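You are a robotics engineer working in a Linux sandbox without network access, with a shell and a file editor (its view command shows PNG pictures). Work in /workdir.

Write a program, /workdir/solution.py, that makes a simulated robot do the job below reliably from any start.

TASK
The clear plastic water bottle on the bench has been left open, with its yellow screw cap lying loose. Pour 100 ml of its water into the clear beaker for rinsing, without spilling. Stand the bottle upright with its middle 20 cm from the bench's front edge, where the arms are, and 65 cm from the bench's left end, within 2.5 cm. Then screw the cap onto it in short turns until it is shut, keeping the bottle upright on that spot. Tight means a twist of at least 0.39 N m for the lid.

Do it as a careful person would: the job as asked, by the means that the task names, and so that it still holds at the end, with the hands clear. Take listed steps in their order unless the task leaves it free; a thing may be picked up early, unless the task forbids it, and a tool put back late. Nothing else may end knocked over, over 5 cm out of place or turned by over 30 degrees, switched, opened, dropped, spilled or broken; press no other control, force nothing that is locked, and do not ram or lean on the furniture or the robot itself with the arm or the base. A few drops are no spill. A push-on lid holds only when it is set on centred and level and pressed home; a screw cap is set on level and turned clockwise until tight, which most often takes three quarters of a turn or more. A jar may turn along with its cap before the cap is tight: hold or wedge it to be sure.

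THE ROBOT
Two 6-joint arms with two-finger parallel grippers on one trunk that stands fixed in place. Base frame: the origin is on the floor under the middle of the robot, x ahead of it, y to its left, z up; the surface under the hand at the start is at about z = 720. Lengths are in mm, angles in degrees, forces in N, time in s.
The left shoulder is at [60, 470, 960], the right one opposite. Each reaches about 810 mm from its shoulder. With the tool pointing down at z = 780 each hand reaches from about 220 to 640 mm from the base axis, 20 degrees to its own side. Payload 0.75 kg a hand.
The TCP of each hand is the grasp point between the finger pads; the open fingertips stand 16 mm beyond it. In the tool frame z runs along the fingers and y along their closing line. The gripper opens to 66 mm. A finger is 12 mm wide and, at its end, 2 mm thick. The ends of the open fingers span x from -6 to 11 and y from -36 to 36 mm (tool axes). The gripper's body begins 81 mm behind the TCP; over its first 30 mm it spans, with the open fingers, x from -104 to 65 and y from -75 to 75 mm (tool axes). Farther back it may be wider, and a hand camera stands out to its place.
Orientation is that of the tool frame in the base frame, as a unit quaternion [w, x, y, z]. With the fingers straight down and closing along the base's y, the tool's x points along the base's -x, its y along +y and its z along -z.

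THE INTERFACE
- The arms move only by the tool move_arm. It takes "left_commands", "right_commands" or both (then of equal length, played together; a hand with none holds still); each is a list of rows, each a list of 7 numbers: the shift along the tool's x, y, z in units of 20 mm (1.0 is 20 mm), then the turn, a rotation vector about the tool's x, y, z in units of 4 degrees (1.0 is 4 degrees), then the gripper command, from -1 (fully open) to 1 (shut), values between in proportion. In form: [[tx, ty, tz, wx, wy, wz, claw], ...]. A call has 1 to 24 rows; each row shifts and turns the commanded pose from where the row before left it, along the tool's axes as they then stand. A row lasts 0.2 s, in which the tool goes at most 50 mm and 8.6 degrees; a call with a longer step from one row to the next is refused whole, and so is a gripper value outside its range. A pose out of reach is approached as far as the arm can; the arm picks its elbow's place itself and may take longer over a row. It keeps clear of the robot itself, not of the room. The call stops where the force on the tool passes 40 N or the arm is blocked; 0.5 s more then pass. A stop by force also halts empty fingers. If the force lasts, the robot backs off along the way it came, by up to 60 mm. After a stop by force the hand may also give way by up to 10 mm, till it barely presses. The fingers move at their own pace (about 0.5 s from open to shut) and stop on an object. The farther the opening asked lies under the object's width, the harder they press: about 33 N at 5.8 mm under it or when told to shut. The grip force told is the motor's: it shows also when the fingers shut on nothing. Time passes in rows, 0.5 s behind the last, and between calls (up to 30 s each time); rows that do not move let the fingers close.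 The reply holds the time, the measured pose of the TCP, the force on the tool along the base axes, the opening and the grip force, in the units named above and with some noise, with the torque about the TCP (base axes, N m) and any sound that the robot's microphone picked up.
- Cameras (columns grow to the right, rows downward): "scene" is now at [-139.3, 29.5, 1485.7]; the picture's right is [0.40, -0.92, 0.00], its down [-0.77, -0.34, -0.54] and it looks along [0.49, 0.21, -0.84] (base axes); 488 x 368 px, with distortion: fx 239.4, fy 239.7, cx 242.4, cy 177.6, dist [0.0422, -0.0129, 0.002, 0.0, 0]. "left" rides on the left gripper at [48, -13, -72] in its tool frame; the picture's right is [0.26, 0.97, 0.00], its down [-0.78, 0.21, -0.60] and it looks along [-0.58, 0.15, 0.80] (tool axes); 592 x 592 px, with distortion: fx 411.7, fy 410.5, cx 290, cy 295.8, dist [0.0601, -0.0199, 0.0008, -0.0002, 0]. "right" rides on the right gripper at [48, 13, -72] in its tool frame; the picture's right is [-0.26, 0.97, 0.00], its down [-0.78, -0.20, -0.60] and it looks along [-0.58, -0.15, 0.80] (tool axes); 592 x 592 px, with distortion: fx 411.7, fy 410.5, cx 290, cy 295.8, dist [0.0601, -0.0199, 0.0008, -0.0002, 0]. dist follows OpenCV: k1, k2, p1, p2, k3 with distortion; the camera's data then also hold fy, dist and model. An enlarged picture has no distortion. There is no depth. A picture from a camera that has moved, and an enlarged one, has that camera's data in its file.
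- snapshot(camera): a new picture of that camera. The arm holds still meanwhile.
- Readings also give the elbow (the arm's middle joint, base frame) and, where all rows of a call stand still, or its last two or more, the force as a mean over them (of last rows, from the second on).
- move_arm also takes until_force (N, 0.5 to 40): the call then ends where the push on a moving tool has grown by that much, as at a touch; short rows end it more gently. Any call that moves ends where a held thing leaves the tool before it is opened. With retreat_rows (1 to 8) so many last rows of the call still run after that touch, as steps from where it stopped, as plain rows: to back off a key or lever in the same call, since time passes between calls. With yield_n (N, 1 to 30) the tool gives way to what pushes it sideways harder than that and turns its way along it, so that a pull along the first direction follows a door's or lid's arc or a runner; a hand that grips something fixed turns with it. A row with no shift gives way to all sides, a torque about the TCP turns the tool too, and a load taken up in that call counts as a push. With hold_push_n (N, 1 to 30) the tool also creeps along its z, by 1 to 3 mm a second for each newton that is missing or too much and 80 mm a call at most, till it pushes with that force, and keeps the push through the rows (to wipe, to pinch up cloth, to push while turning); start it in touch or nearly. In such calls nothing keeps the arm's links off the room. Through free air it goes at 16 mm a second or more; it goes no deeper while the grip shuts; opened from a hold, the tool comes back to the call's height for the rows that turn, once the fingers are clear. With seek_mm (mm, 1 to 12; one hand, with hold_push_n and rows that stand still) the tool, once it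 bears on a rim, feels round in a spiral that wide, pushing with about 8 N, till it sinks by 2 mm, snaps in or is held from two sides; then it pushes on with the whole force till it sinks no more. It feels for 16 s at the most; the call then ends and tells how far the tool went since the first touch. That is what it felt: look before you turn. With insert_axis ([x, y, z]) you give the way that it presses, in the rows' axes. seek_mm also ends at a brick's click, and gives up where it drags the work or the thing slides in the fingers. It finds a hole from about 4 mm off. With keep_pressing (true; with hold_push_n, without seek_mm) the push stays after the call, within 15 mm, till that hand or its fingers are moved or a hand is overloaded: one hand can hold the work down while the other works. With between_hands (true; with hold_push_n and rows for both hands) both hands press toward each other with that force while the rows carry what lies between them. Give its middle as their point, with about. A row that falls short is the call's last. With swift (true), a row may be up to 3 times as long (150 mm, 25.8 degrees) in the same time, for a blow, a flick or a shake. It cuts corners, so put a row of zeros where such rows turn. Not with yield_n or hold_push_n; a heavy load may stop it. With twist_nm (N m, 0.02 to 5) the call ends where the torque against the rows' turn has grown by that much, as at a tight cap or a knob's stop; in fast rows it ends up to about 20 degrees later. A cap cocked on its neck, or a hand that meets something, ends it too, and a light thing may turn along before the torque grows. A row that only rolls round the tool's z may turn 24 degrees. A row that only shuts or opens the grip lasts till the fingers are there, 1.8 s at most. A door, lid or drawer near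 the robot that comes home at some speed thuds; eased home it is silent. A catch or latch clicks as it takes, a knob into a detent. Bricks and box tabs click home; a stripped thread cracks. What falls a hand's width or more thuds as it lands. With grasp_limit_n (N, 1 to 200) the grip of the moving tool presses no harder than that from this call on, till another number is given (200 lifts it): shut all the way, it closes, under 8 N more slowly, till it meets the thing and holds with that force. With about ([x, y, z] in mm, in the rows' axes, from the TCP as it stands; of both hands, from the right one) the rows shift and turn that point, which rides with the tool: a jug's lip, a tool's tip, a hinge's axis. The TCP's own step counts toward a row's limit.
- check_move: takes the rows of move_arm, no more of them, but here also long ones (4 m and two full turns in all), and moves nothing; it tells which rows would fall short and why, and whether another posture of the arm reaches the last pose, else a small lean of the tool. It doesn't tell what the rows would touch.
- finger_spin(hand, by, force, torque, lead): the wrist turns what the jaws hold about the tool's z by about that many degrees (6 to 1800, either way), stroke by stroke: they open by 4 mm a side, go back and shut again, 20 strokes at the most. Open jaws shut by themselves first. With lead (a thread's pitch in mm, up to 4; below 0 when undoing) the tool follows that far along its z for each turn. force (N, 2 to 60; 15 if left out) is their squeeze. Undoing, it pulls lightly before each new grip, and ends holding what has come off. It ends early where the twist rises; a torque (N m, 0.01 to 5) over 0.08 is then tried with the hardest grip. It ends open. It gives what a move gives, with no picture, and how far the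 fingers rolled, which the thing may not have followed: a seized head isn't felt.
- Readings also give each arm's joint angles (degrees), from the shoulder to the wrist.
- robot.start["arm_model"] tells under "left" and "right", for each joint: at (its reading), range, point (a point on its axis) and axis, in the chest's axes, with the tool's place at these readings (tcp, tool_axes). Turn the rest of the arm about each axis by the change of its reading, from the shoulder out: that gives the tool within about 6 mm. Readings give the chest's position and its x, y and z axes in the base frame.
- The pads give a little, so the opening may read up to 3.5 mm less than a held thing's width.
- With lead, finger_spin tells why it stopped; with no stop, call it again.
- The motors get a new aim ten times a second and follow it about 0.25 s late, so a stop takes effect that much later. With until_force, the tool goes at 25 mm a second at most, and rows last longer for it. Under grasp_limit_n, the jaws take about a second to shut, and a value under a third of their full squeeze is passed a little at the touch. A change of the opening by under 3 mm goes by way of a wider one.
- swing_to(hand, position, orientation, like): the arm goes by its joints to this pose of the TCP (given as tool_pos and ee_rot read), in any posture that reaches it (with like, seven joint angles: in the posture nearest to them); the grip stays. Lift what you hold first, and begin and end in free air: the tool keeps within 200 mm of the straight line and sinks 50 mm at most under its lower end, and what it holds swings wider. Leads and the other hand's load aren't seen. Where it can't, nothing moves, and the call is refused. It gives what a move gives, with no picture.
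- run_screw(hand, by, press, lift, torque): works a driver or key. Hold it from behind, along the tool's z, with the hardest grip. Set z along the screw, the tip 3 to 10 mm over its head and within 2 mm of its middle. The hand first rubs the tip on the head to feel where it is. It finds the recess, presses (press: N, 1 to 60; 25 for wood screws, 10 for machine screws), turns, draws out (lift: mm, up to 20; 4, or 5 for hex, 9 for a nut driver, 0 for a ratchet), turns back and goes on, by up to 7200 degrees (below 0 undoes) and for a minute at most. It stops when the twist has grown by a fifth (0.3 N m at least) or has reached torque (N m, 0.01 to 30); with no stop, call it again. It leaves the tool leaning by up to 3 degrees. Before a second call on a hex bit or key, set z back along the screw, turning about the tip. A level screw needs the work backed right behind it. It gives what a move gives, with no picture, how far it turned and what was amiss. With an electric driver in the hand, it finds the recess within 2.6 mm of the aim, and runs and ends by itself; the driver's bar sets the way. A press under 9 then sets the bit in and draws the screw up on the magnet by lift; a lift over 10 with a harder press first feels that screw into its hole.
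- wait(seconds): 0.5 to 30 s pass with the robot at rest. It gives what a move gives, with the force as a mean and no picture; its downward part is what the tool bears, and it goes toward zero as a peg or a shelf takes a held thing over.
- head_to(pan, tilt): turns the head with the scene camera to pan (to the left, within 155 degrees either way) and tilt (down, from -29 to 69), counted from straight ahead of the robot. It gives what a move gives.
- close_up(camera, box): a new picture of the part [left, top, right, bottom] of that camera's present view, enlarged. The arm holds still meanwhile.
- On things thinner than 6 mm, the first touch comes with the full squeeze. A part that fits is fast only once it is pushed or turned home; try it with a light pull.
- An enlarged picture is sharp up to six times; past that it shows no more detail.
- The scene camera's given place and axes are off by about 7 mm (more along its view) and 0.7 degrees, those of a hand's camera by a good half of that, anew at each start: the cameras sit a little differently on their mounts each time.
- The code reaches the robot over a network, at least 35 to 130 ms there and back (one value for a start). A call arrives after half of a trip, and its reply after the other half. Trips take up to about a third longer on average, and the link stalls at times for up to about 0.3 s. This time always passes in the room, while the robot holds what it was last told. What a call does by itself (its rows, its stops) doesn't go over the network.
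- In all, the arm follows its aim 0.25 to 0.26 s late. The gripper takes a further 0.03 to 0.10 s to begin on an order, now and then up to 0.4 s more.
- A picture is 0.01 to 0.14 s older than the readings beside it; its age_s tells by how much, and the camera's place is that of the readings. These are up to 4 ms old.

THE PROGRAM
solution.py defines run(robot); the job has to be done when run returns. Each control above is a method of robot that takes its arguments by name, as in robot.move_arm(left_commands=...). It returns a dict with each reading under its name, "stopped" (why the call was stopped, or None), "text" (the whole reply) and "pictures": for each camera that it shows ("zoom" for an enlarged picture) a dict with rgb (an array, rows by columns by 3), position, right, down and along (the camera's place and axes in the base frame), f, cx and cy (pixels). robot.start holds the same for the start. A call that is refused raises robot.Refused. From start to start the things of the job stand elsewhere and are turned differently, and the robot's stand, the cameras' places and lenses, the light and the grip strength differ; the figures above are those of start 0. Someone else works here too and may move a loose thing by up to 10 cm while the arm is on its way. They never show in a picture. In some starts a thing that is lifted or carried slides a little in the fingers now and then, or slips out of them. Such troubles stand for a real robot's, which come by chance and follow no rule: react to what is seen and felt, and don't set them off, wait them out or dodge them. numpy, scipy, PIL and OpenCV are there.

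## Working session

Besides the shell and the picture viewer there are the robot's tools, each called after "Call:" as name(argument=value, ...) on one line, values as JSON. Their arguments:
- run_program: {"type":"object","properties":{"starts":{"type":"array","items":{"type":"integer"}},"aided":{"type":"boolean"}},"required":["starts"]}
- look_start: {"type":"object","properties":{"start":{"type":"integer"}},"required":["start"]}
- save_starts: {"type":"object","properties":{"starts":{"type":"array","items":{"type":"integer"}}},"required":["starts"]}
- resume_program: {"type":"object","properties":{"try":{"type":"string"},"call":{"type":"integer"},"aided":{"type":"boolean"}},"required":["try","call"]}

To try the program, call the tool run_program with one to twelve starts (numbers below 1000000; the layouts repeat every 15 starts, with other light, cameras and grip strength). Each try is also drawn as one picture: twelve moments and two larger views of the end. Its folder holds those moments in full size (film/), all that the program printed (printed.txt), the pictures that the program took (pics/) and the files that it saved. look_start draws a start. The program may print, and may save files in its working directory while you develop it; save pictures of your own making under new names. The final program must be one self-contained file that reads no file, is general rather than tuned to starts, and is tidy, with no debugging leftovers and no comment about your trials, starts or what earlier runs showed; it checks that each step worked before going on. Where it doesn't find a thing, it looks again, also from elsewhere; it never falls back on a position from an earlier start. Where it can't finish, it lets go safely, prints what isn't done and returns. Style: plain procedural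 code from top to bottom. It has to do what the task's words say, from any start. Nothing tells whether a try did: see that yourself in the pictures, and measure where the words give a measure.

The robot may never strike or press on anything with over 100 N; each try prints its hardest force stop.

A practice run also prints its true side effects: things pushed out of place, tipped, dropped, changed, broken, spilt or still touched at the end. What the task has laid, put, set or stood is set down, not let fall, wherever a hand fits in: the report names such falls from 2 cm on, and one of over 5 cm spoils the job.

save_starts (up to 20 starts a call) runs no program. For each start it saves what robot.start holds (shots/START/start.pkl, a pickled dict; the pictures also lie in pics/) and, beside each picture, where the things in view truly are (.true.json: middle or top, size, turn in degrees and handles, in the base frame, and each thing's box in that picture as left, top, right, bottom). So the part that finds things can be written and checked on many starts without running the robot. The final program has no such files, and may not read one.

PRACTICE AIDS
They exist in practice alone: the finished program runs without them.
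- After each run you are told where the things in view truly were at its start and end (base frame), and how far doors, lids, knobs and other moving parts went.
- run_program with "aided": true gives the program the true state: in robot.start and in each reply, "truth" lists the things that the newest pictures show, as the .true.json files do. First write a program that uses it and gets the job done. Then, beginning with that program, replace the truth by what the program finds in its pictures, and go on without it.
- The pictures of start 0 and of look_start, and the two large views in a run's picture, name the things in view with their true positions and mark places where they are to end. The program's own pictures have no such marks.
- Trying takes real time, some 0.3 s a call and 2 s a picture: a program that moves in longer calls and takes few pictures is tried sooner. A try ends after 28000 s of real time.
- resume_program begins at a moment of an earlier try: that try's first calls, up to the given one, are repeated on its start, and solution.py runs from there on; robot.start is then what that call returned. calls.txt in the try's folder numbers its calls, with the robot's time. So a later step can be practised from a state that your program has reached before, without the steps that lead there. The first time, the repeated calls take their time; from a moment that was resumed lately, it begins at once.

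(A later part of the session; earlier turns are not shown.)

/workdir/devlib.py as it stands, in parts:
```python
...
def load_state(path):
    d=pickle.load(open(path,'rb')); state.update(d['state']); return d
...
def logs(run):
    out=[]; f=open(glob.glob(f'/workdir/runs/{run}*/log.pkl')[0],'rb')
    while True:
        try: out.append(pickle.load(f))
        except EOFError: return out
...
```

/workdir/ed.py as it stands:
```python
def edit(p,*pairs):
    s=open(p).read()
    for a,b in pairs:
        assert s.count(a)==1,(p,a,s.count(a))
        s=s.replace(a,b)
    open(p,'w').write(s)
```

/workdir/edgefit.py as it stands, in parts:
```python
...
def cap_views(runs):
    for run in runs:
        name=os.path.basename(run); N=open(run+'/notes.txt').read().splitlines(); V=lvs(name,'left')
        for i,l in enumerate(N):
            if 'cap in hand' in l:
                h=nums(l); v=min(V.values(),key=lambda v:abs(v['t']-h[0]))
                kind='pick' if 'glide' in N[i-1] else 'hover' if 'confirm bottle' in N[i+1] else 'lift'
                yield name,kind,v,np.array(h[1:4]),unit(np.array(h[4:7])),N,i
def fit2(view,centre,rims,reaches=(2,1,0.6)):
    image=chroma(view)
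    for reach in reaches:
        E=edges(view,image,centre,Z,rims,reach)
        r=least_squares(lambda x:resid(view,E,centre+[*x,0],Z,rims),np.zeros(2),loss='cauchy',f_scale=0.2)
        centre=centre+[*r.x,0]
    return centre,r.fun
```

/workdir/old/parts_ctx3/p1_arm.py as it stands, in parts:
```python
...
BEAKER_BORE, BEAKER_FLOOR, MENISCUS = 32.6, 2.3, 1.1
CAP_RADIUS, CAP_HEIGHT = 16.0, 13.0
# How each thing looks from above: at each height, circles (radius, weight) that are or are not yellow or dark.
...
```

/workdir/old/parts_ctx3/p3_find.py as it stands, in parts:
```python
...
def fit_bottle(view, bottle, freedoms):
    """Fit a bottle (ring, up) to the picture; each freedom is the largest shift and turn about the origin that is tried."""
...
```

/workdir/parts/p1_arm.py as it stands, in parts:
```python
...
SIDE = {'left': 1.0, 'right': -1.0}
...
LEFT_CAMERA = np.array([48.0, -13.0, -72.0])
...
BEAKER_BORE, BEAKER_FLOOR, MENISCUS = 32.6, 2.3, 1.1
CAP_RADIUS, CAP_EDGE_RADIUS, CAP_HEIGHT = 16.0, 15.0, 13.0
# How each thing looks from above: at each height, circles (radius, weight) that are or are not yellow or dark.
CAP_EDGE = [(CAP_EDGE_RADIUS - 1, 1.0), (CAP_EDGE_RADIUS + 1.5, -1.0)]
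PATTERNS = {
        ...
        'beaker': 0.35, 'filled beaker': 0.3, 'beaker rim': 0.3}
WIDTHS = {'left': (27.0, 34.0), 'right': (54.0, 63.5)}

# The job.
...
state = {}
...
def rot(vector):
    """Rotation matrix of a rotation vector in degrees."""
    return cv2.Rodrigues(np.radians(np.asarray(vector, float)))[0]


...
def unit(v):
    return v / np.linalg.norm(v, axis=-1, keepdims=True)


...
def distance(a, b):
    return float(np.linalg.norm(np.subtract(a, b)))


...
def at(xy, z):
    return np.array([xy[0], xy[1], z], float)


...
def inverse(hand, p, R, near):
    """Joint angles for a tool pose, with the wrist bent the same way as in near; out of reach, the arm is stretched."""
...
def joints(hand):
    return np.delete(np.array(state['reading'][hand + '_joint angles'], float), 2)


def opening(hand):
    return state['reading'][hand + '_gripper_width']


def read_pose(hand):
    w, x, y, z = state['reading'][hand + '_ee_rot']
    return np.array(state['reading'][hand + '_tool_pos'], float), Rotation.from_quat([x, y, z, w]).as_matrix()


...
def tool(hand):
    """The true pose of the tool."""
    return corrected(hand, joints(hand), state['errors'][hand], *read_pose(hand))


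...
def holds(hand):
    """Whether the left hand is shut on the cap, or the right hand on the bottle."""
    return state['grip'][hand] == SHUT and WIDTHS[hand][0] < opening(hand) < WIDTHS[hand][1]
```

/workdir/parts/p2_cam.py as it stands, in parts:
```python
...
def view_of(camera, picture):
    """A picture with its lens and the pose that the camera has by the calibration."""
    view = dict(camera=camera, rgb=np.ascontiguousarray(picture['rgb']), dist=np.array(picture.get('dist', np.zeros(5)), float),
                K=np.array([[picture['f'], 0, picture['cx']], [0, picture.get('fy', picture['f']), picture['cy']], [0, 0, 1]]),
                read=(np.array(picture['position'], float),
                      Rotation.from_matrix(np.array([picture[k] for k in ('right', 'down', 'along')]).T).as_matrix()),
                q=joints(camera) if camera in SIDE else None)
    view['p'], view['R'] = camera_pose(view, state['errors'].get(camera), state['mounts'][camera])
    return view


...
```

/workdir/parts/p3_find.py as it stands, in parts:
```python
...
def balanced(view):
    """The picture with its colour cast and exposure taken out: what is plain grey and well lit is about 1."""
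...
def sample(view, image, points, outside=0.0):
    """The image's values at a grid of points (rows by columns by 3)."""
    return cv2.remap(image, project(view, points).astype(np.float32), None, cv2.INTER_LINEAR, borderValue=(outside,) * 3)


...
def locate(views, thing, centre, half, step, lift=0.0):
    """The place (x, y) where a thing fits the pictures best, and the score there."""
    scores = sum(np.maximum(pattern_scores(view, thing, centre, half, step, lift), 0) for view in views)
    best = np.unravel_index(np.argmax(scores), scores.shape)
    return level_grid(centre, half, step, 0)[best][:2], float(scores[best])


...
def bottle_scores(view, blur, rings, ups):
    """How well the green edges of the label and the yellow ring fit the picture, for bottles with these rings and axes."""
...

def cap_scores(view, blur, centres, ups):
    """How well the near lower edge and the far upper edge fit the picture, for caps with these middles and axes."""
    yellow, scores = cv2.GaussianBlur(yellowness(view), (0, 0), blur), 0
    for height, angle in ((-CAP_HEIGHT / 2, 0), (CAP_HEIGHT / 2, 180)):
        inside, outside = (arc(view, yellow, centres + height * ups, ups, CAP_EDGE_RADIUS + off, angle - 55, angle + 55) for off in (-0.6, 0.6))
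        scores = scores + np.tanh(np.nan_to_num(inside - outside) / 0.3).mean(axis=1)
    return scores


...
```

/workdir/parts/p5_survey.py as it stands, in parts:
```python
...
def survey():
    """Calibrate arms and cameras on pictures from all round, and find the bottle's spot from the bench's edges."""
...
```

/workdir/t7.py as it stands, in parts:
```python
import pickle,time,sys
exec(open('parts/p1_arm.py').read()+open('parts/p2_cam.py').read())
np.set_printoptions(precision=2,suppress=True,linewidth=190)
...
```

View /tmp/a.png

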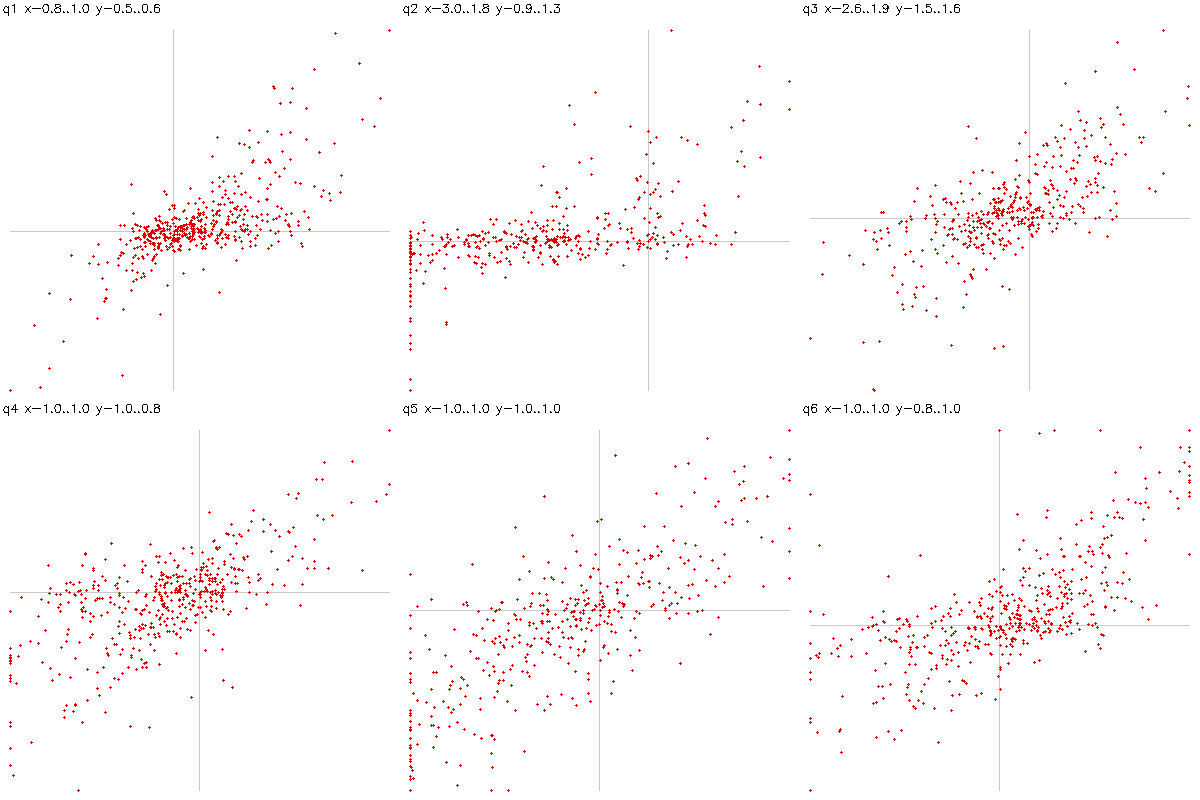

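```bash
cd /workdir && cat > t61.py <<'E'
from devlib import *
run,hand,t0,t1=sys.argv[1],sys.argv[2],float(sys.argv[3]),float(sys.argv[4])
L=logs(run); load_state(glob.glob('runs/%s*/survey.pkl'%(sys.argv[5] if len(sys.argv)>5 else run))[0])
for l,n in zip(L,L[1:]):
    r=l['reading']; state['reading']=r
    if t0<r['t']<t1:
        p,R=tool(hand); q=joints(hand); qc=inverse(hand,*n['cmd'][hand],q)
        tips=min((p+R@np.array([x,0,16]))[2] for x in (-6,11))
        print(l['n'],'%.1f'%r['t'],'S' if r['stopped'] else ' ',p.round(1),'tip %.1f'%tips,'F',np.round(r[hand+'_force']).astype(int),'lead',(qc-q).round(1),'q',q.round().astype(int),r[hand+'_gripper_width'])
E
python3 t61.py 024_start58 left 450 469; echo; python3 t61.py 024_start49 left 611 637
```

```text
307 450.4   [377.2 102.9 981.7] tip 962.8 F [-8 13 -2] lead [-0.1 -1.  -1.  -0.7 -0.6  0.2] q [ 56  16  86 -20  63  52] 30.5
308 455.7   [375.  102.9 758.2] tip 739.2 F [-1  1  5] lead [-0.4 -1.  -0.4 -0.5 -0.   0.1] q [ 56  37 100 -35  30  74] 30.4
309 456.5   [376.8 102.  755.9] tip 736.8 F [ 2 -2  5] lead [-0.4 -1.2  0.1 -1.4 -0.7  0.8] q [ 56  38 100 -36  30  76] 30.4
310 457.3   [378.1  99.7 750.5] tip 731.4 F [ 1 -5  5] lead [-0.4 -1.1 -0.1 -1.4 -0.3  0.9] q [ 56  38 101 -38  28  77] 30.4
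311 458.1   [378.9 100.9 747.2] tip 728.1 F [-8 10 10] lead [-0.5 -0.9 -0.6 -0.7 -0.1  0.2] q [ 56  39 101 -39  28  78] 30.4
312 458.9   [380.4  99.5 747.2] tip 728.1 F [-14  16  16] lead [-0.7 -0.4 -0.6 -1.1 -0.7  0.5] q [ 56  39 100 -38  28  78] 30.4
313 459.7   [381.5  98.6 747.1] tip 728.0 F [-16  16  21] lead [-0.9 -0.  -0.6 -1.4 -1.2  0.6] q [ 56  39 100 -38  28  78] 30.4
314 460.5   [384.3  96.4 744.3] tip 725.2 F [-12  10  22] lead [-1.   0.1 -0.4 -0.7 -0.7  0.4] q [ 56  40  99 -39  27  78] 30.7
315 461.3   [384.9  95.8 744.3] tip 725.2 F [-7  3 19] lead [-0.7  0.  -0.1 -0.7 -0.1  0.9] q [ 56  40  99 -38  27  77] 30.6
316 462.1   [384.7  96.7 744.4] tip 725.3 F [-5  4 14] lead [-0.6 -0.   0.3 -0.8  0.1  1.1] q [ 56  40  99 -38  28  78] 30.6
317 462.9   [384.7  96.9 744.3] tip 725.2 F [  6 -11  13] lead [-0.5 -0.1  0.8 -0.3  0.3  0.3] q [ 56  40  99 -39  28  78] 30.6
318 463.8   [383.8  98.4 744.4] tip 725.3 F [ 7 -9 11] lead [-0.4 -0.1  1.   0.   0.4 -0.2] q [ 56  40 100 -39  28  79] 30.6
319 464.5   [383.4  99.  744.4] tip 725.3 F [ 10 -13  12] lead [-0.4 -0.   1.   0.2  0.5 -0.5] q [ 56  40 100 -39  28  79] 30.6
320 465.4 S [381.4 104.7 739.8] tip 720.7 F [ 1 -1  0] lead [ 0.1  0.   0.  -0.1  0.1  0.2] q [ 56  40 100 -39  28  79] 49.3
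321 466.6   [380.5 103.7 739.7] tip 720.6 F [-1  3  0] lead [ 0.1  0.   0.  -0.8  0.4  0.9] q [ 56  40 100 -38  28  78] 49.8

414 611.2   [341.2  95.7 764.1] tip 745.3 F [  8 -14  -7] lead [ 0.3 -3.5 -1.4 -0.7  0.4 -0.2] q [ 60  46  80 -18  67 134] 49.8
416 612.5   [340.9  95.6 764.3] tip 745.5 F [ 1 -2 -4] lead [ 0.1 -2.9 -1.9 -0.7  0.7 -0.3] q [ 61  46  80 -18  67 134] 49.8
417 613.5   [341.5  94.7 765.5] tip 746.7 F [-6 13  0] lead [ 0.1 -2.1 -2.3 -0.6  0.6 -0.4] q [ 61  46  80 -18  67 134] 49.8
418 614.4   [342.1  93.5 764.8] tip 746.0 F [-10  17   4] lead [ 0.1 -1.3 -2.1 -0.6  0.5 -0.4] q [ 60  46  79 -18  67 134] 49.8
419 615.2   [343.3  93.1 760.9] tip 742.2 F [-1  0  5] lead [ 0.1 -1.2 -1.7 -0.7  0.5 -0.1] q [ 60  46  79 -18  67 134] 49.8
420 616.1   [343.1  93.9 759.1] tip 740.4 F [ 0 -2  5] lead [ 0.3 -1.1 -1.4 -0.8  0.5  0.2] q [ 60  47  79 -18  67 134] 49.8
421 617.1   [342.8  95.9 756.2] tip 737.4 F [ 2 -2  5] lead [ 0.4 -1.3 -1.2 -0.6  0.5  0.2] q [ 60  47  79 -18  67 134] 49.8
422 617.9   [342.   97.  753.7] tip 734.8 F [0 2 5] lead [ 0.4 -1.4 -1.2 -0.5  0.3  0.3] q [ 60  47  79 -18  67 134] 49.8
423 618.8   [340.9  98.  750.8] tip 732.0 F [-2  6  5] lead [ 0.3 -1.5 -1.2 -0.5 -0.3  0.2] q [ 60  48  79 -18  67 134] 49.8
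424 619.7   [341.   95.3 749.2] tip 730.4 F [1 0 4] lead [ 0.3 -1.5 -1.4 -0.6  0.2  0.2] q [ 60  48  79 -18  66 134] 49.8
425 620.6   [341.1  94.7 747.6] tip 728.8 F [-2  4  6] lead [ 0.2 -1.3 -1.5 -0.6  0.4  0.1] q [ 60  48  79 -18  66 135] 49.8
426 621.4   [340.   96.7 741.2] tip 722.4 F [-10  18   5] lead [ 0.1 -1.5 -1.5 -0.8  0.2  0.1] q [ 60  49  79 -18  66 135] 49.8
427 622.3   [341.2  96.  741. ] tip 722.1 F [-3  3  4] lead [ 0.  -1.8 -1.4 -0.7  0.1  0.2] q [ 60  49  79 -18  66 135] 49.8
428 623.2   [341.5  96.1 740.9] tip 722.0 F [-6 10  3] lead [-0.1 -2.1 -1.4 -0.8  0.1  0.1] q [ 60  49  79 -18  66 135] 49.8
429 624.1   [342.   95.7 740.9] tip 722.1 F [-1  1  2] lead [-0.  -1.9 -1.4 -0.8 -0.   0.2] q [ 60  49  79 -18  65 135] 49.8
430 625.0   [343.7  94.3 739.6] tip 720.8 F [ 2 -7  2] lead [-0.1 -1.7 -1.5 -0.8  0.4  0. ] q [ 60  49  79 -18  65 135] 49.8
431 625.9   [343.4  95.3 739.6] tip 720.8 F [-5  6  4] lead [ 0.1 -1.3 -1.7 -0.7  0.9  0.1] q [ 60  49  79 -18  65 135] 49.8
432 626.8   [342.4  97.  737.9] tip 719.1 F [-9 16  7] lead [ 0.2 -1.1 -1.9 -0.7  0.8 -0. ] q [ 60  49  79 -18  65 135] 50.2
433 627.7   [342.4  96.8 737.9] tip 719.1 F [1 0 6] lead [ 0.3 -1.4 -1.6 -0.7  0.4 -0.1] q [ 60  49  79 -18  66 135] 49.8
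434 628.6   [342.5  96.7 738. ] tip 719.1 F [-6 12  4] lead [ 0.4 -1.7 -1.5 -0.5  0.1 -0.3] q [ 60  49  79 -19  66 135] 49.7
435 629.5   [342.5  96.7 737.9] tip 719.0 F [ 4 -5  3] lead [ 0.4 -2.3 -1.2 -0.4 -0.3 -0.6] q [ 60  49  79 -19  66 135] 49.6
436 630.4   [342.5  96.7 737.9] tip 719.0 F [  9 -14   0] lead [ 0.3 -2.8 -1.  -0.2 -0.4 -0.9] q [ 60  49  79 -19  65 135] 49.6
437 631.2   [342.5  96.9 737.9] tip 719.1 F [ 8 -9 -1] lead [ 0.4 -2.9 -1.  -0.1 -0.4 -0.8] q [ 60  49  79 -18  65 135] 49.9
438 632.1   [342.6  96.9 737.9] tip 719.1 F [ 10 -14  -2] lead [ 0.5 -2.9 -1.3 -0.1 -0.1 -0.5] q [ 60  49  79 -18  65 134] 49.6
439 633.0   [342.5  97.  737.9] tip 719.1 F [ 6 -7 -3] lead [ 0.7 -2.9 -1.6 -0.1  0.2 -0.3] q [ 60  49  79 -18  65 134] 50.0
440 633.8   [338.7  94.2 738.1] tip 719.3 F [-2  7 -3] lead [ 0.4 -2.9 -1.8 -0.4  0.4  0.1] q [ 61  49  79 -18  65 134] 49.8
441 635.3   [337.8  93.4 738.1] tip 719.3 F [0 2 0] lead [ 0.3 -2.8 -1.7 -0.6  0.4  0.1] q [ 61  49  79 -18  65 134] 30.0
442 636.5   [337.8  93.2 738.3] tip 719.5 F [0 1 0] lead [ 0.3 -2.8 -1.7 -0.6  0.4  0.1] q [ 61  49  79 -18  65 134] 30.0
```

```bash
cd /workdir && for r in runs/022_* runs/024_*; do echo -n "$(basename $r) F=$(grep 'cap in hand' $r/notes.txt | tail -1 | awk '{print $NF}') "; grep -E "wind|stroke" $r/notes.txt | tail -22 | awk '{ if ($2=="stroke") printf "| s%s %s %s %s ", $3, substr($4,1,1), $5, $6; else printf "%s/%s ", $3, $4 }' | sed 's/.*| s4/s4/'; echo; done; grep -h "cap in tool" runs/024_*/notes.txt | tr -d '[]' | awk '{printf "%.0f ", $NF}'
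```

```text
022_start33 F=33.30 s4 T 0.57 0.03 | s5 T 0.38 0.08 | s6 T 1.09 0.29 | s7 F 24.44 -0.04 0.19/-0.19 0.51/-0.37 0.55/-0.55 0.56/-0.58 0.63/-0.65 | s8 F 32.20 -0.50 -0.32/0.31 0.06/-0.12 0.34/-0.33 0.64/-0.61 
022_start34 F=32.80 
022_start38 F=32.80 
022_start41 F=32.90 s4 T 0.47 0.03 | s5 T 0.41 0.02 | s6 T 1.06 0.29 | s7 F 25.81 -0.13 0.03/0.01 0.38/-0.23 0.49/-0.41 0.48/-0.42 0.55/-0.44 0.54/-0.46 0.54/-0.39 0.58/-0.60 | s8 F 32.24 -0.45 -0.28/0.26 0.12/0.01 0.37/-0.35 0.60/-0.50 
022_start43 F=32.80 s4 T 0.22 -0.01 | s5 T 0.05 -0.03 | s6 T 0.86 0.23 | s7 F 25.95 -0.23 0.17/-0.14 0.47/-0.42 0.60/-0.51 | s8 F 32.03 -0.51 -0.23/0.22 0.13/-0.11 0.42/-0.42 0.59/-0.58 
022_start46 F=26.60 s4 T 0.42 0.04 | s5 T 0.08 -0.12 | s6 T 1.35 0.23 | s7 F 24.92 -0.05 0.13/-0.11 0.52/-0.45 0.61/-0.58 | s8 F 30.97 -0.56 -0.24/0.20 0.17/-0.17 0.40/-0.40 0.62/-0.60 
024_start32 F=29.70 s4 T 0.13 -0.07 | s5 T 0.02 -0.05 | s6 T 1.12 0.17 | s7 F 25.75 -0.12 0.13/-0.09 0.40/-0.48 0.48/-0.54 0.52/-0.68 0.57/-0.58 0.64/-0.52 | s8 F 31.59 -0.60 -0.38/0.43 -0.07/-0.09 0.27/-0.20 0.49/-0.46 0.56/-0.48 0.62/-0.56 
024_start35 F=33.00 s4 T 0.32 0.01 | s5 T 0.54 -0.03 | s6 T 1.21 0.28 | s7 F 25.98 -0.17 0.07/-0.04 0.39/-0.29 0.61/-0.47 | s8 F 30.38 -0.47 -0.11/0.17 0.16/-0.02 0.48/-0.32 0.63/-0.58 
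024_start47 F=30.00 0.59/-0.57 | s10 F 16.02 -0.11 0.12/-0.18 0.31/-0.34 0.25/-0.16 0.25/-0.29 0.12/-0.12 0.10/-0.19 0.16/-0.28 0.27/-0.33 | s11 F 32.10 -0.41 -0.24/0.19 0.11/-0.06 0.33/-0.36 0.55/-0.61 0.68/-0.70 | s12 F 31.74 -0.34 -0.06/0.04 0.22/-0.33 0.45/-0.44 0.57/-0.60 0.68/-0.64 
024_start49 F=28.00 s4 T 0.16 -0.02 | s5 T 0.77 -0.04 | s6 T 1.37 0.19 | s7 F 25.18 -0.07 0.16/-0.17 0.48/-0.38 0.63/-0.47 | s8 F 30.76 -0.56 -0.25/0.32 0.09/-0.03 0.31/-0.23 0.49/-0.45 0.59/-0.55 0.62/-0.65 
024_start53 F=28.10 s4 T 0.29 -0.05 | s5 T -0.08 -0.07 | s6 T 1.20 0.23 | s7 F 21.06 0.00 0.14/-0.08 0.52/-0.41 0.56/-0.52 0.42/-0.37 0.64/-0.58 | s8 F 32.57 -0.44 -0.10/0.17 0.14/-0.15 0.40/-0.41 0.62/-0.60 
024_start55 F=33.30 s4 T 0.07 0.02 | s5 T -0.00 0.00 | s6 T 1.07 0.20 | s7 F 24.09 -0.24 0.12/-0.08 0.39/-0.36 0.50/-0.53 0.51/-0.49 0.48/-0.55 0.58/-0.63 0.60/-0.63 | s8 F 32.22 -0.54 -0.14/0.31 0.12/-0.08 0.40/-0.37 0.57/-0.45 0.52/-0.43 0.62/-0.51 
024_start56 F=32.60 s4 T 0.55 0.03 | s5 T 0.13 -0.00 | s6 T 1.31 0.25 | s7 F 25.42 -0.17 0.16/-0.08 0.38/-0.39 0.58/-0.56 0.57/-0.47 0.66/-0.55 | s8 T 0.11 -0.15 | s9 F 2.35 -0.01 0.02/0.01 
024_start58 F=29.00 s4 T -0.04 -0.04 | s5 T 0.42 0.05 | s6 T 0.05 -0.02 | s7 F 12.78 -0.09 0.22/-0.14 0.43/-0.36 0.60/-0.52 | s8 F 31.95 -0.61 -0.20/0.25 0.06/-0.07 0.41/-0.42 0.54/-0.43 0.46/-0.38 0.42/-0.41 0.38/-0.34 0.37/-0.39 
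11 14 10 10 9 10 11 11 12 12 11 11 12 12 11 12 12 13 13 13 13 14 12 13 14 13 16 17 17 12 11 10 10 10 10 10 11 11 11 13 11 14 13 14 15 15 16 9 9 11 11 11 12 11 11 10 11 13 11 11 11 12 12 13 13 12 15 16 10 11 11 11 10 11 9 8 8 
```

```bash
cd /workdir && sed -n '/KEPT stood/,$p' runs/024_start47/notes.txt | sed 's/beaker[^;]*;//' | cut -c1-130 | grep -v "wind"
```

```text
KEPT stood call 285
 439.7 cap in hand [ 4.98  0.17 16.85] [-0.57  0.   -0.82] 1.42 29.90 30.00
 439.7 confirm bottle [-0.6  1.2] 0.81
 450.7 lowered [  2.17  -1.19 941.02]
 455.3 STOPPED move_arm stopped in row 3 (left hand): it sank and bears again, or is held from two sides; the commanded pose is no
 455.3 seek stopped in row 3 (left hand): it sank and bears again, or is held from two sides; the commanded pose is now the measur
  T seated 455.3 bottle 402,-38,826 t0 y65;  lid 404,-39,933 t21 y-30;
KEPT seated call 305
 464.4 nod left -2.40 -0.30
 472.7 confirm seated cap [-0.3 -0.3] 0.97
 479.6 confirm seated cap [0. 0.] 0.98
 487.4 glide [-0.11  0.17 -2.34]
 489.2 confirm seated cap [ 0.  -0.6] 0.85
 491.2 cap in tool [ 3.48  0.41 13.35]
 495.1 stroke 0 True 0.35 -0.01 [ 4.35  1.19 12.74] [409.19 -37.29 821.76]
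  T  495.1 bottle 402,-38,827 t0 y65;  lid 401,-38,933 t0 y-66;
 500.0 confirm seated cap [-0.6 -0.9] 0.94
 501.2 cap in tool [ 1.76 -0.17 12.89]
 504.9 stroke 1 True 0.19 -0.07 [ 1.12 -0.01 12.92] [409.29 -37.2  822.06]
  T  504.9 bottle 402,-38,827 t0 y65;  lid 402,-38,933 t0 y-102;
 510.0 confirm seated cap [-0.9 -0.9] 0.99
 510.0 cap in tool [ 2.53 -0.11 12.66]
 514.2 stroke 2 True 0.01 -0.10 [ 2.05  0.74 13.64] [408.37 -37.02 822.65]
  T  514.2 bottle 401,-38,827 t0 y65;  lid 401,-37,933 t0 y-138;
 519.3 confirm seated cap [-1.5 -0.3] 1.02
 519.3 cap in tool [ 3.14  0.82 13.59]
 523.6 stroke 3 True -0.12 -0.03 [ 3.88  0.66 13.57] [408.18 -37.41 822.25]
  T  523.6 bottle 401,-38,827 t0 y65;  lid 401,-38,932 t0 y-174;
 528.4 confirm seated cap [-3.3 -0.3] 1.04
 529.6 cap in tool [ 2.73  0.1  12.36]
 533.5 stroke 4 True 0.28 -0.07 [ 1.98 -0.49 12.79] [408.48 -37.62 822.55]
  T  533.5 bottle 402,-38,827 t1 y65;  lid 401,-39,932 t1 y150;
 538.5 confirm seated cap [-2.7 -1.5] 1.03
 538.5 cap in tool [ 1.52  0.95 13.13]
 542.8 stroke 5 True -0.09 -0.01 [ 1.21  0.28 13.84] [408.48 -37.31 822.35]
  T  542.8 bottle 401,-38,827 t1 y65;  lid 400,-39,931 t1 y114;
 547.8 confirm seated cap [-3.6 -1.5] 1.02
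 547.8 cap in tool [ 2.06  0.57 13.53]
 552.0 stroke 6 True 1.13 0.22 [ 1.96 -0.95 13.72] [408.68 -37.49 822.25]
  T  552.0 bottle 401,-38,827 t1 y65;  lid 400,-40,931 t1 y80;
 557.0 confirm seated cap [-3.9 -1.5] 0.94
 557.0 cap in tool [ 0.92  0.19 13.14]
 560.9 STOPPED move_arm stopped in row 4 (left hand): the torque grew by the amount asked; the commanded pose is now the measured 
 560.9 stroke 7 False 24.08 -0.19 [ 3.24 -1.47 12.41] [409.7  -38.42 822.04]
  T  560.9 bottle 403,-39,827 t1 y64;  lid 403,-41,930 t1 y70;
 575.2 confirm seated cap [-0.3 -1.8] 0.92
 577.3 cap in tool [ 3.07  0.16 16.19]
 582.4 stroke 8 True 1.01 -0.03 [ 4.46 -2.23 16.33] [413.12 -40.66 822.87]
  T  582.4 bottle 406,-42,827 t3 y63;  lid 407,-47,931 t3 y66;
 587.4 confirm seated cap [ 0.  -6.6] 0.96
 590.1 standing [ 2.62 -1.03 -0.62] 1.42
 597.5 standing [1.03 0.25 0.8 ] 1.32
 597.5 bottle in hand [-92.06  -0.12 -16.44] [-0.99 -0.   -0.17] 58.00 29.10
 599.7 confirm seated cap [-1.2  0.6] 1.01
 601.8 cap in tool [ 1.84  1.05 16.91]
 604.7 STOPPED move_arm stopped in row 3 (left hand): the torque grew by the amount asked; the commanded pose is now the measured 
 604.7 stroke 9 False 32.21 -0.35 [ 3.1   0.26 15.54] [413.81 -36.97 826.89]
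  T  604.7 bottle 406,-39,828 t1 y61;  lid 407,-39,931 t0 y64;
 613.4 confirm seated cap [2.4 0.3] 0.94
 614.6 cap in tool [ 2.5   0.19 17.21]
 618.9 STOPPED move_arm stopped in row 6 (left hand): the torque grew by the amount asked; the commanded pose is now the measured 
 618.9 stroke 10 False 16.02 -0.11 [ 4.84 -0.74 15.83] [415.55 -38.68 826.3 ]
  T  618.9 bottle 408,-41,827 t2 y60;  lid 411,-41,931 t2 y63;
 641.0 nod left -2.70 0.10
 649.4 confirm seated cap [ 5.7 -1.8] 0.99
 655.6 confirm seated cap [-0.6  0.6] 0.97
 659.3 glide [-0.44  0.03 -1.39]
 661.2 confirm seated cap [ 4.5 -0.9] 0.91
 661.2 cap in tool [ 2.09 -0.92 11.54]
 664.4 STOPPED move_arm stopped in row 3 (left hand): the torque grew by the amount asked; the commanded pose is now the measured 
 664.4 stroke 11 False 32.10 -0.41 [ 2.57  0.88 10.86] [416.05 -38.5  826.7 ]
  T  664.4 bottle 409,-41,827 t2 y60;  lid 411,-40,931 t1 y61;
 674.4 confirm seated cap [ 5.7 -1.2] 0.89
 677.1 standing [ 0.78 -6.25 -0.19] 1.17
 683.7 standing [-1.81  0.25 -0.38] 1.37
 683.7 bottle in hand [-95.77  -0.18 -17.21] [-0.98 -0.   -0.18] 58.50 28.70
 685.8 confirm seated cap [-3.   2.4] 0.79
 687.8 cap in tool [ 2.35 -0.52 10.68]
 690.6 STOPPED move_arm stopped in row 3 (left hand): the torque grew by the amount asked; the commanded pose is now the measured 
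 690.6 stroke 12 False 31.74 -0.34 [ 2.81  2.31 10.69] [409.56 -42.93 821.83]
  T  690.6 bottle 402,-45,827 t0 y59;  lid 402,-44,930 t0 y59;
  T tight 698.4 bottle 403,-45,827 t1 y59;  lid 404,-44,930 t1 y58;
KEPT tight call 526
 719.0 find shut bottle [406.5 -46. ] 1.00
 719.0 end 8.44
  T end 719.0 bottle 402,-46,826 t0 y59;  lid 402,-46,930 t0 y58;
```

```bash
cd /workdir && cp -r parts parts_ctx5 && python3 - <<'E'
from ed import edit
import re
edit('parts/p1_arm.py',
("WIDTHS = {'left': (27.0, 34.0), 'right': (54.0, 63.5)}\n",
 """# Outlines: a height from the thing's middle, a radius, and an arc that counts from the side that faces the camera.
CAP_OUTLINE = [(-CAP_HEIGHT / 2, 15.7, -70, 70), (6.0, 14.4, 110, 250)]
RING_OUTLINE = [(-1.2, 15.7, -90, 90)]
# The opening on the cap and on the bottle's body.
WIDTHS = {'left': (27.0, 34.0), 'right': (54.0, 63.5)}
"""),
("WIDTHS[hand][0] < opening(hand) < WIDTHS[hand][1]","10 < opening(hand) < WIDTHS[hand][1]"),
("CAP_RADIUS, CAP_EDGE_RADIUS, CAP_HEIGHT = 16.0, 15.0, 13.0","CAP_RADIUS, CAP_HEIGHT = 16.0, 13.0"),
("CAP_EDGE = [(CAP_EDGE_RADIUS - 1, 1.0), (CAP_EDGE_RADIUS + 1.5, -1.0)]","CAP_EDGE = [(CAP_RADIUS - 2, 1.0), (CAP_RADIUS + 0.5, -1.0)]"),
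)
edit('parts/p2_cam.py',
('''    """A picture with its lens and the pose that the camera has by the calibration."""
''','''    """A picture with its lens and the pose that the camera has by the calibration."""
    place = np.array(picture['position'], float)
    if camera in SIDE:
        p, R = read_pose(camera)
        place = p + R @ (LEFT_CAMERA * [1, SIDE[camera], 1])
'''),
("""read=(np.array(picture['position'], float),
                      Rotation""","""read=(place, Rotation"""))
s=open('parts/p3_find.py').read()
i=s.index('def cap_scores')
s=s[:i]+'''def fit_bottle(view, pose, freedoms):
    """Fit the bottle's pose (ring, up) to the picture; each freedom is the largest shift and turn about the origin that is tried."""
    ticks = np.stack(np.meshgrid(*[np.linspace(-1, 1, 17)] * len(freedoms)), axis=-1).reshape(-1, len(freedoms))
    for share, blur in ((1, 5), (0.25, 2), (0.08, 1)):
        changes = share * ticks @ freedoms
        turns = Rotation.from_rotvec(changes[:, 3:], degrees=True)
        rings, ups = turns.apply(pose[0]) + changes[:, :3], turns.apply(pose[1])
        scores = bottle_scores(view, blur, rings, ups)
        pose = rings[np.argmax(scores)], ups[np.argmax(scores)]
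    return pose, scores.max()


def fit_outline(view, outline, pose, freedoms):
    """Fit a yellow thing's pose (middle, up) to its edges, by these of the three shifts and three turns; gives the share that fits."""
    red, green, blue = cv2.split(cv2.GaussianBlur(balanced(view), (0, 0), 0.7))
    yellow = np.minimum(red, 1.3 * green) - blue
    heights, radii, angles = np.array([(height, radius, angle) for height, radius, first, last in outline
                                       for angle in np.radians(np.linspace(first, last, 31))]).T[:, :, None]

    def moved(amounts):
        change = amounts @ np.eye(6)[freedoms]
        return pose[0] + change[:3], rot(change[3:]) @ pose[1]

    def misses(amounts):
        middle, up = moved(amounts)
        centres = middle + heights * up - view['p']
        return np.linalg.norm(edges * (centres @ up / (edges @ up))[:, None] - centres, axis=1) - radii[:, 0]

    for reach in (7, 3, 1.5, 0.8):
        side = unit(np.cross(pose[1], view['p'] - pose[0]))
        spokes = np.cos(angles) * np.cross(side, pose[1]) + np.sin(angles) * side
        points = (pose[0] + heights * pose[1])[:, None] + (radii + np.arange(-reach, reach, 0.05))[:, :, None] * spokes[:, None]
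        profile = sample(view, yellow, points, outside=np.nan)
        falls = np.nan_to_num(profile[:, :-10] - profile[:, 10:])
        edges = points[np.arange(len(points)), falls.argmax(axis=1) + 5] - view['p']
        fit = least_squares(misses, np.zeros(len(freedoms)), loss='cauchy', f_scale=0.15 * reach)
        pose = moved(fit.x)
    return pose, np.mean((np.abs(fit.fun) < 0.4) & (falls.max(axis=1) > 0.04))


'''
open('parts/p3_find.py','w').write(s)
E
cat > t62.py <<'E'
from edgefit import *
import time
for name,kind,v,c,u,N,i in cap_views(sorted(glob.glob('runs/024_*')+glob.glob('runs/022_start34'))):
    w=hand(v); t=time.time(); (c1,u1),sc=fit_outline(w,CAP_OUTLINE,(c,u),[0,1,2,4]); t=time.time()-t
    out=[]
    for d,a in ((8,0),(-4,0),(0,12),(5,-12),(11,0)):
        (c2,u2),s2=fit_outline(w,CAP_OUTLINE,(c1+d*u1,rot(Y*a)@u1),[0,1,2,4]); out.append('%.1f/%.2f'%(distance(c1,c2),s2))
    ring=''
    if kind=='hover':
        p,R=v['tools']['left']; pl=locate([v],'bottle',p+R@c,12,0.3)[0]
        (g,_),s=fit_outline(v,RING_OUTLINE,(at(pl,919.5),Z),[0,1]); g2=fit2(v,at(pl,918.3),[(0,15.7,-90,90)])[0]
        ring='ring %s %.2f vs %s'%((g[:2]-pl).round(1),s,(g2[:2]-pl).round(1))
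    print(name[-2:],'%-5s'%kind,c1.round(1),'%.1f'%np.degrees(np.arcsin(-u1[0])),'%.2f'%sc,*out,ring)
print(t)
E
python3 t62.py
```

```text
34 hover [-0.  -0.4 13.1] 19.9 0.98 20.5/0.11 0.1/0.98 0.0/0.98 24.2/0.24 10.9/0.32 ring [ 0.9 -0.7] 0.84 vs [ 0.9 -0.6]
34 hover [ 0.5 -0.1 12.1] 31.3 0.90 12.3/0.15 0.1/0.97 0.1/0.92 7.6/0.52 11.5/0.34 ring [ 1.1 -0.4] 0.90 vs [ 1.1 -0.4]
34 hover [ 0.8 -0.2 11.8] 36.7 0.71 28.2/0.05 5.5/0.37 0.2/0.87 8.8/0.47 15.1/0.19 ring [ 1.  -0.1] 0.97 vs [ 1.  -0.1]
32 pick  [ 1.9 -0.5 14. ] 25.5 1.00 110.9/0.00 0.1/1.00 0.2/1.00 23.6/0.18 10.6/0.24 
32 lift  [ 2.  -0.1 14.7] 25.2 1.00 10.4/0.31 0.1/1.00 0.0/1.00 24.4/0.08 10.1/0.16 
32 hover [ 2.4  0.4 13.8] 25.8 1.00 40.1/0.16 0.1/1.00 0.1/0.98 30.5/0.16 12.1/0.35 ring [ 0.8 -0.5] 0.84 vs [ 0.9 -0.5]
35 pick  [ 1.2  1.1 13.2] 19.9 0.97 27.2/0.24 0.0/0.97 0.1/0.97 0.1/0.97 18.6/0.31 
35 lift  [ 1.2  1.1 12.4] 20.1 0.97 31.3/0.19 0.0/0.97 0.2/0.97 0.0/0.97 92.3/0.08 
35 hover [ 0.5 -0.9 13.1] 19.9 0.98 3.6/0.71 0.1/0.98 0.1/0.98 0.1/0.98 9.9/0.18 ring [ 1.  -0.5] 0.81 vs [ 1.  -0.6]
47 pick  [ 1.   0.5 15.2] 25.7 1.00 113.7/0.00 0.0/1.00 0.1/1.00 38.2/0.02 91.4/0.05 
47 lift  [ 1.   0.8 15.1] 25.5 1.00 14.5/0.18 0.0/1.00 0.0/1.00 23.5/0.10 9.9/0.15 
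47 hover [ 2.   1.4 22. ] 27.9 1.00 19.5/0.37 0.0/1.00 0.0/1.00 28.4/0.10 11.5/0.35 ring [ 0.8 -0.5] 0.90 vs [ 0.8 -0.5]
49 pick  [ 0.3  0.6 12.4] 20.6 0.89 35.7/0.00 0.1/0.89 0.1/0.90 13.3/0.29 14.4/0.21 
49 lift  [ 0.   0.3 12.7] 20.3 0.89 29.7/0.06 0.1/0.90 0.1/0.89 14.1/0.26 15.7/0.39 
49 hover [ 0.8 -1.  14.9] 19.0 1.00 18.4/0.16 0.1/1.00 0.0/1.00 0.0/1.00 9.5/0.37 ring [ 0.8 -0.7] 0.81 vs [ 0.8 -0.7]
49 pick  [-3.9  0.8 13.8] 20.3 0.85 19.1/0.35 0.1/0.87 0.1/0.85 2.0/0.68 10.5/0.23 
49 lift  [-4.3  1.  14.9] 19.0 0.92 33.1/0.11 0.1/0.94 0.1/0.94 0.1/0.92 114.7/0.00 
49 hover [-5.  -0.4 15.3] 24.7 0.98 5.1/0.40 0.2/0.98 0.1/0.98 44.4/0.13 11.1/0.34 ring [ 0.8 -0.6] 0.87 vs [ 0.9 -0.5]
49 pick  [ 0.3  0.8 14. ] 20.2 1.00 33.9/0.03 0.1/1.00 0.0/1.00 0.1/1.00 109.1/0.00 
49 lift  [ 0.1  1.2 14.5] 19.4 0.95 21.5/0.32 0.0/0.92 0.0/0.92 0.0/0.95 13.7/0.21 
49 hover [-0.4 -0.9 14.9] 19.7 1.00 39.4/0.15 0.0/1.00 0.1/1.00 0.1/1.00 113.1/0.00 ring [ 1.1 -0.5] 0.84 vs [ 1.1 -0.5]
53 pick  [ 1.5  0.4 12. ] 22.8 0.98 48.2/0.02 0.1/0.98 0.0/0.98 24.7/0.00 110.1/0.00 
53 lift  [ 1.5  0.4 12. ] 21.7 1.00 31.1/0.16 0.0/1.00 0.0/1.00 0.1/1.00 11.1/0.18 
53 hover [ 1.3 -0.1 12.1] 22.1 1.00 18.9/0.10 0.1/1.00 0.1/1.00 0.1/1.00 92.0/0.11 ring [ 1.1 -0.4] 0.87 vs [ 1.1 -0.4]
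55 pick  [ 1.2  1.1 14.3] 21.7 1.00 16.9/0.06 0.0/1.00 0.2/1.00 0.1/1.00 110.3/0.00 
55 lift  [ 0.9  1.3 14.5] 21.5 1.00 8.9/0.40 0.1/1.00 0.1/1.00 0.0/1.00 14.7/0.18 
55 hover [ 0.3  0.8 14.5] 21.6 1.00 36.3/0.08 0.1/1.00 0.1/1.00 0.1/1.00 10.0/0.29 ring [ 1.  -0.6] 0.81 vs [ 1.  -0.5]
56 pick  [-0.9 -0.5 13.1] 21.5 0.98 106.9/0.00 0.2/0.98 0.1/0.98 0.1/0.97 9.8/0.24 
56 lift  [-1.1 -0.4 13.2] 21.0 0.98 28.7/0.24 0.1/0.98 0.1/0.98 0.1/0.98 9.9/0.21 
56 hover [-1.3  0.1 13. ] 20.6 0.97 29.8/0.13 0.0/0.97 0.0/0.97 0.0/0.97 10.8/0.21 ring [ 1.2 -0.5] 0.81 vs [ 1.3 -0.4]
58 pick  [ 1.6 -0.5 13. ] 22.5 1.00 27.8/0.10 0.1/1.00 0.2/1.00 0.0/1.00 15.0/0.40 
58 lift  [ 1.7 -0.3 12.9] 22.3 1.00 16.7/0.45 0.0/1.00 0.1/1.00 0.0/1.00 30.1/0.26 
58 hover [ 1.3  0.  13.3] 21.9 1.00 28.9/0.19 0.1/1.00 0.1/1.00 0.0/1.00 111.5/0.03 ring [ 1.  -0.3] 0.84 vs [ 1.  -0.2]
58 pick  [ 1.8 -0.3 12.9] 22.1 0.98 28.0/0.11 0.2/1.00 0.0/0.98 0.1/0.98 110.8/0.00 
58 lift  [ 1.9 -0.3 13.3] 21.8 0.98 21.5/0.10 0.0/1.00 0.1/1.00 0.1/0.98 112.9/0.00 
58 hover [ 1.7 -0.2 13.3] 21.7 0.98 31.6/0.31 0.1/0.98 0.1/0.98 0.1/0.98 10.3/0.21 ring [ 1.1 -0.5] 0.81 vs [ 1.2 -0.5]
0.1929306983947754
```

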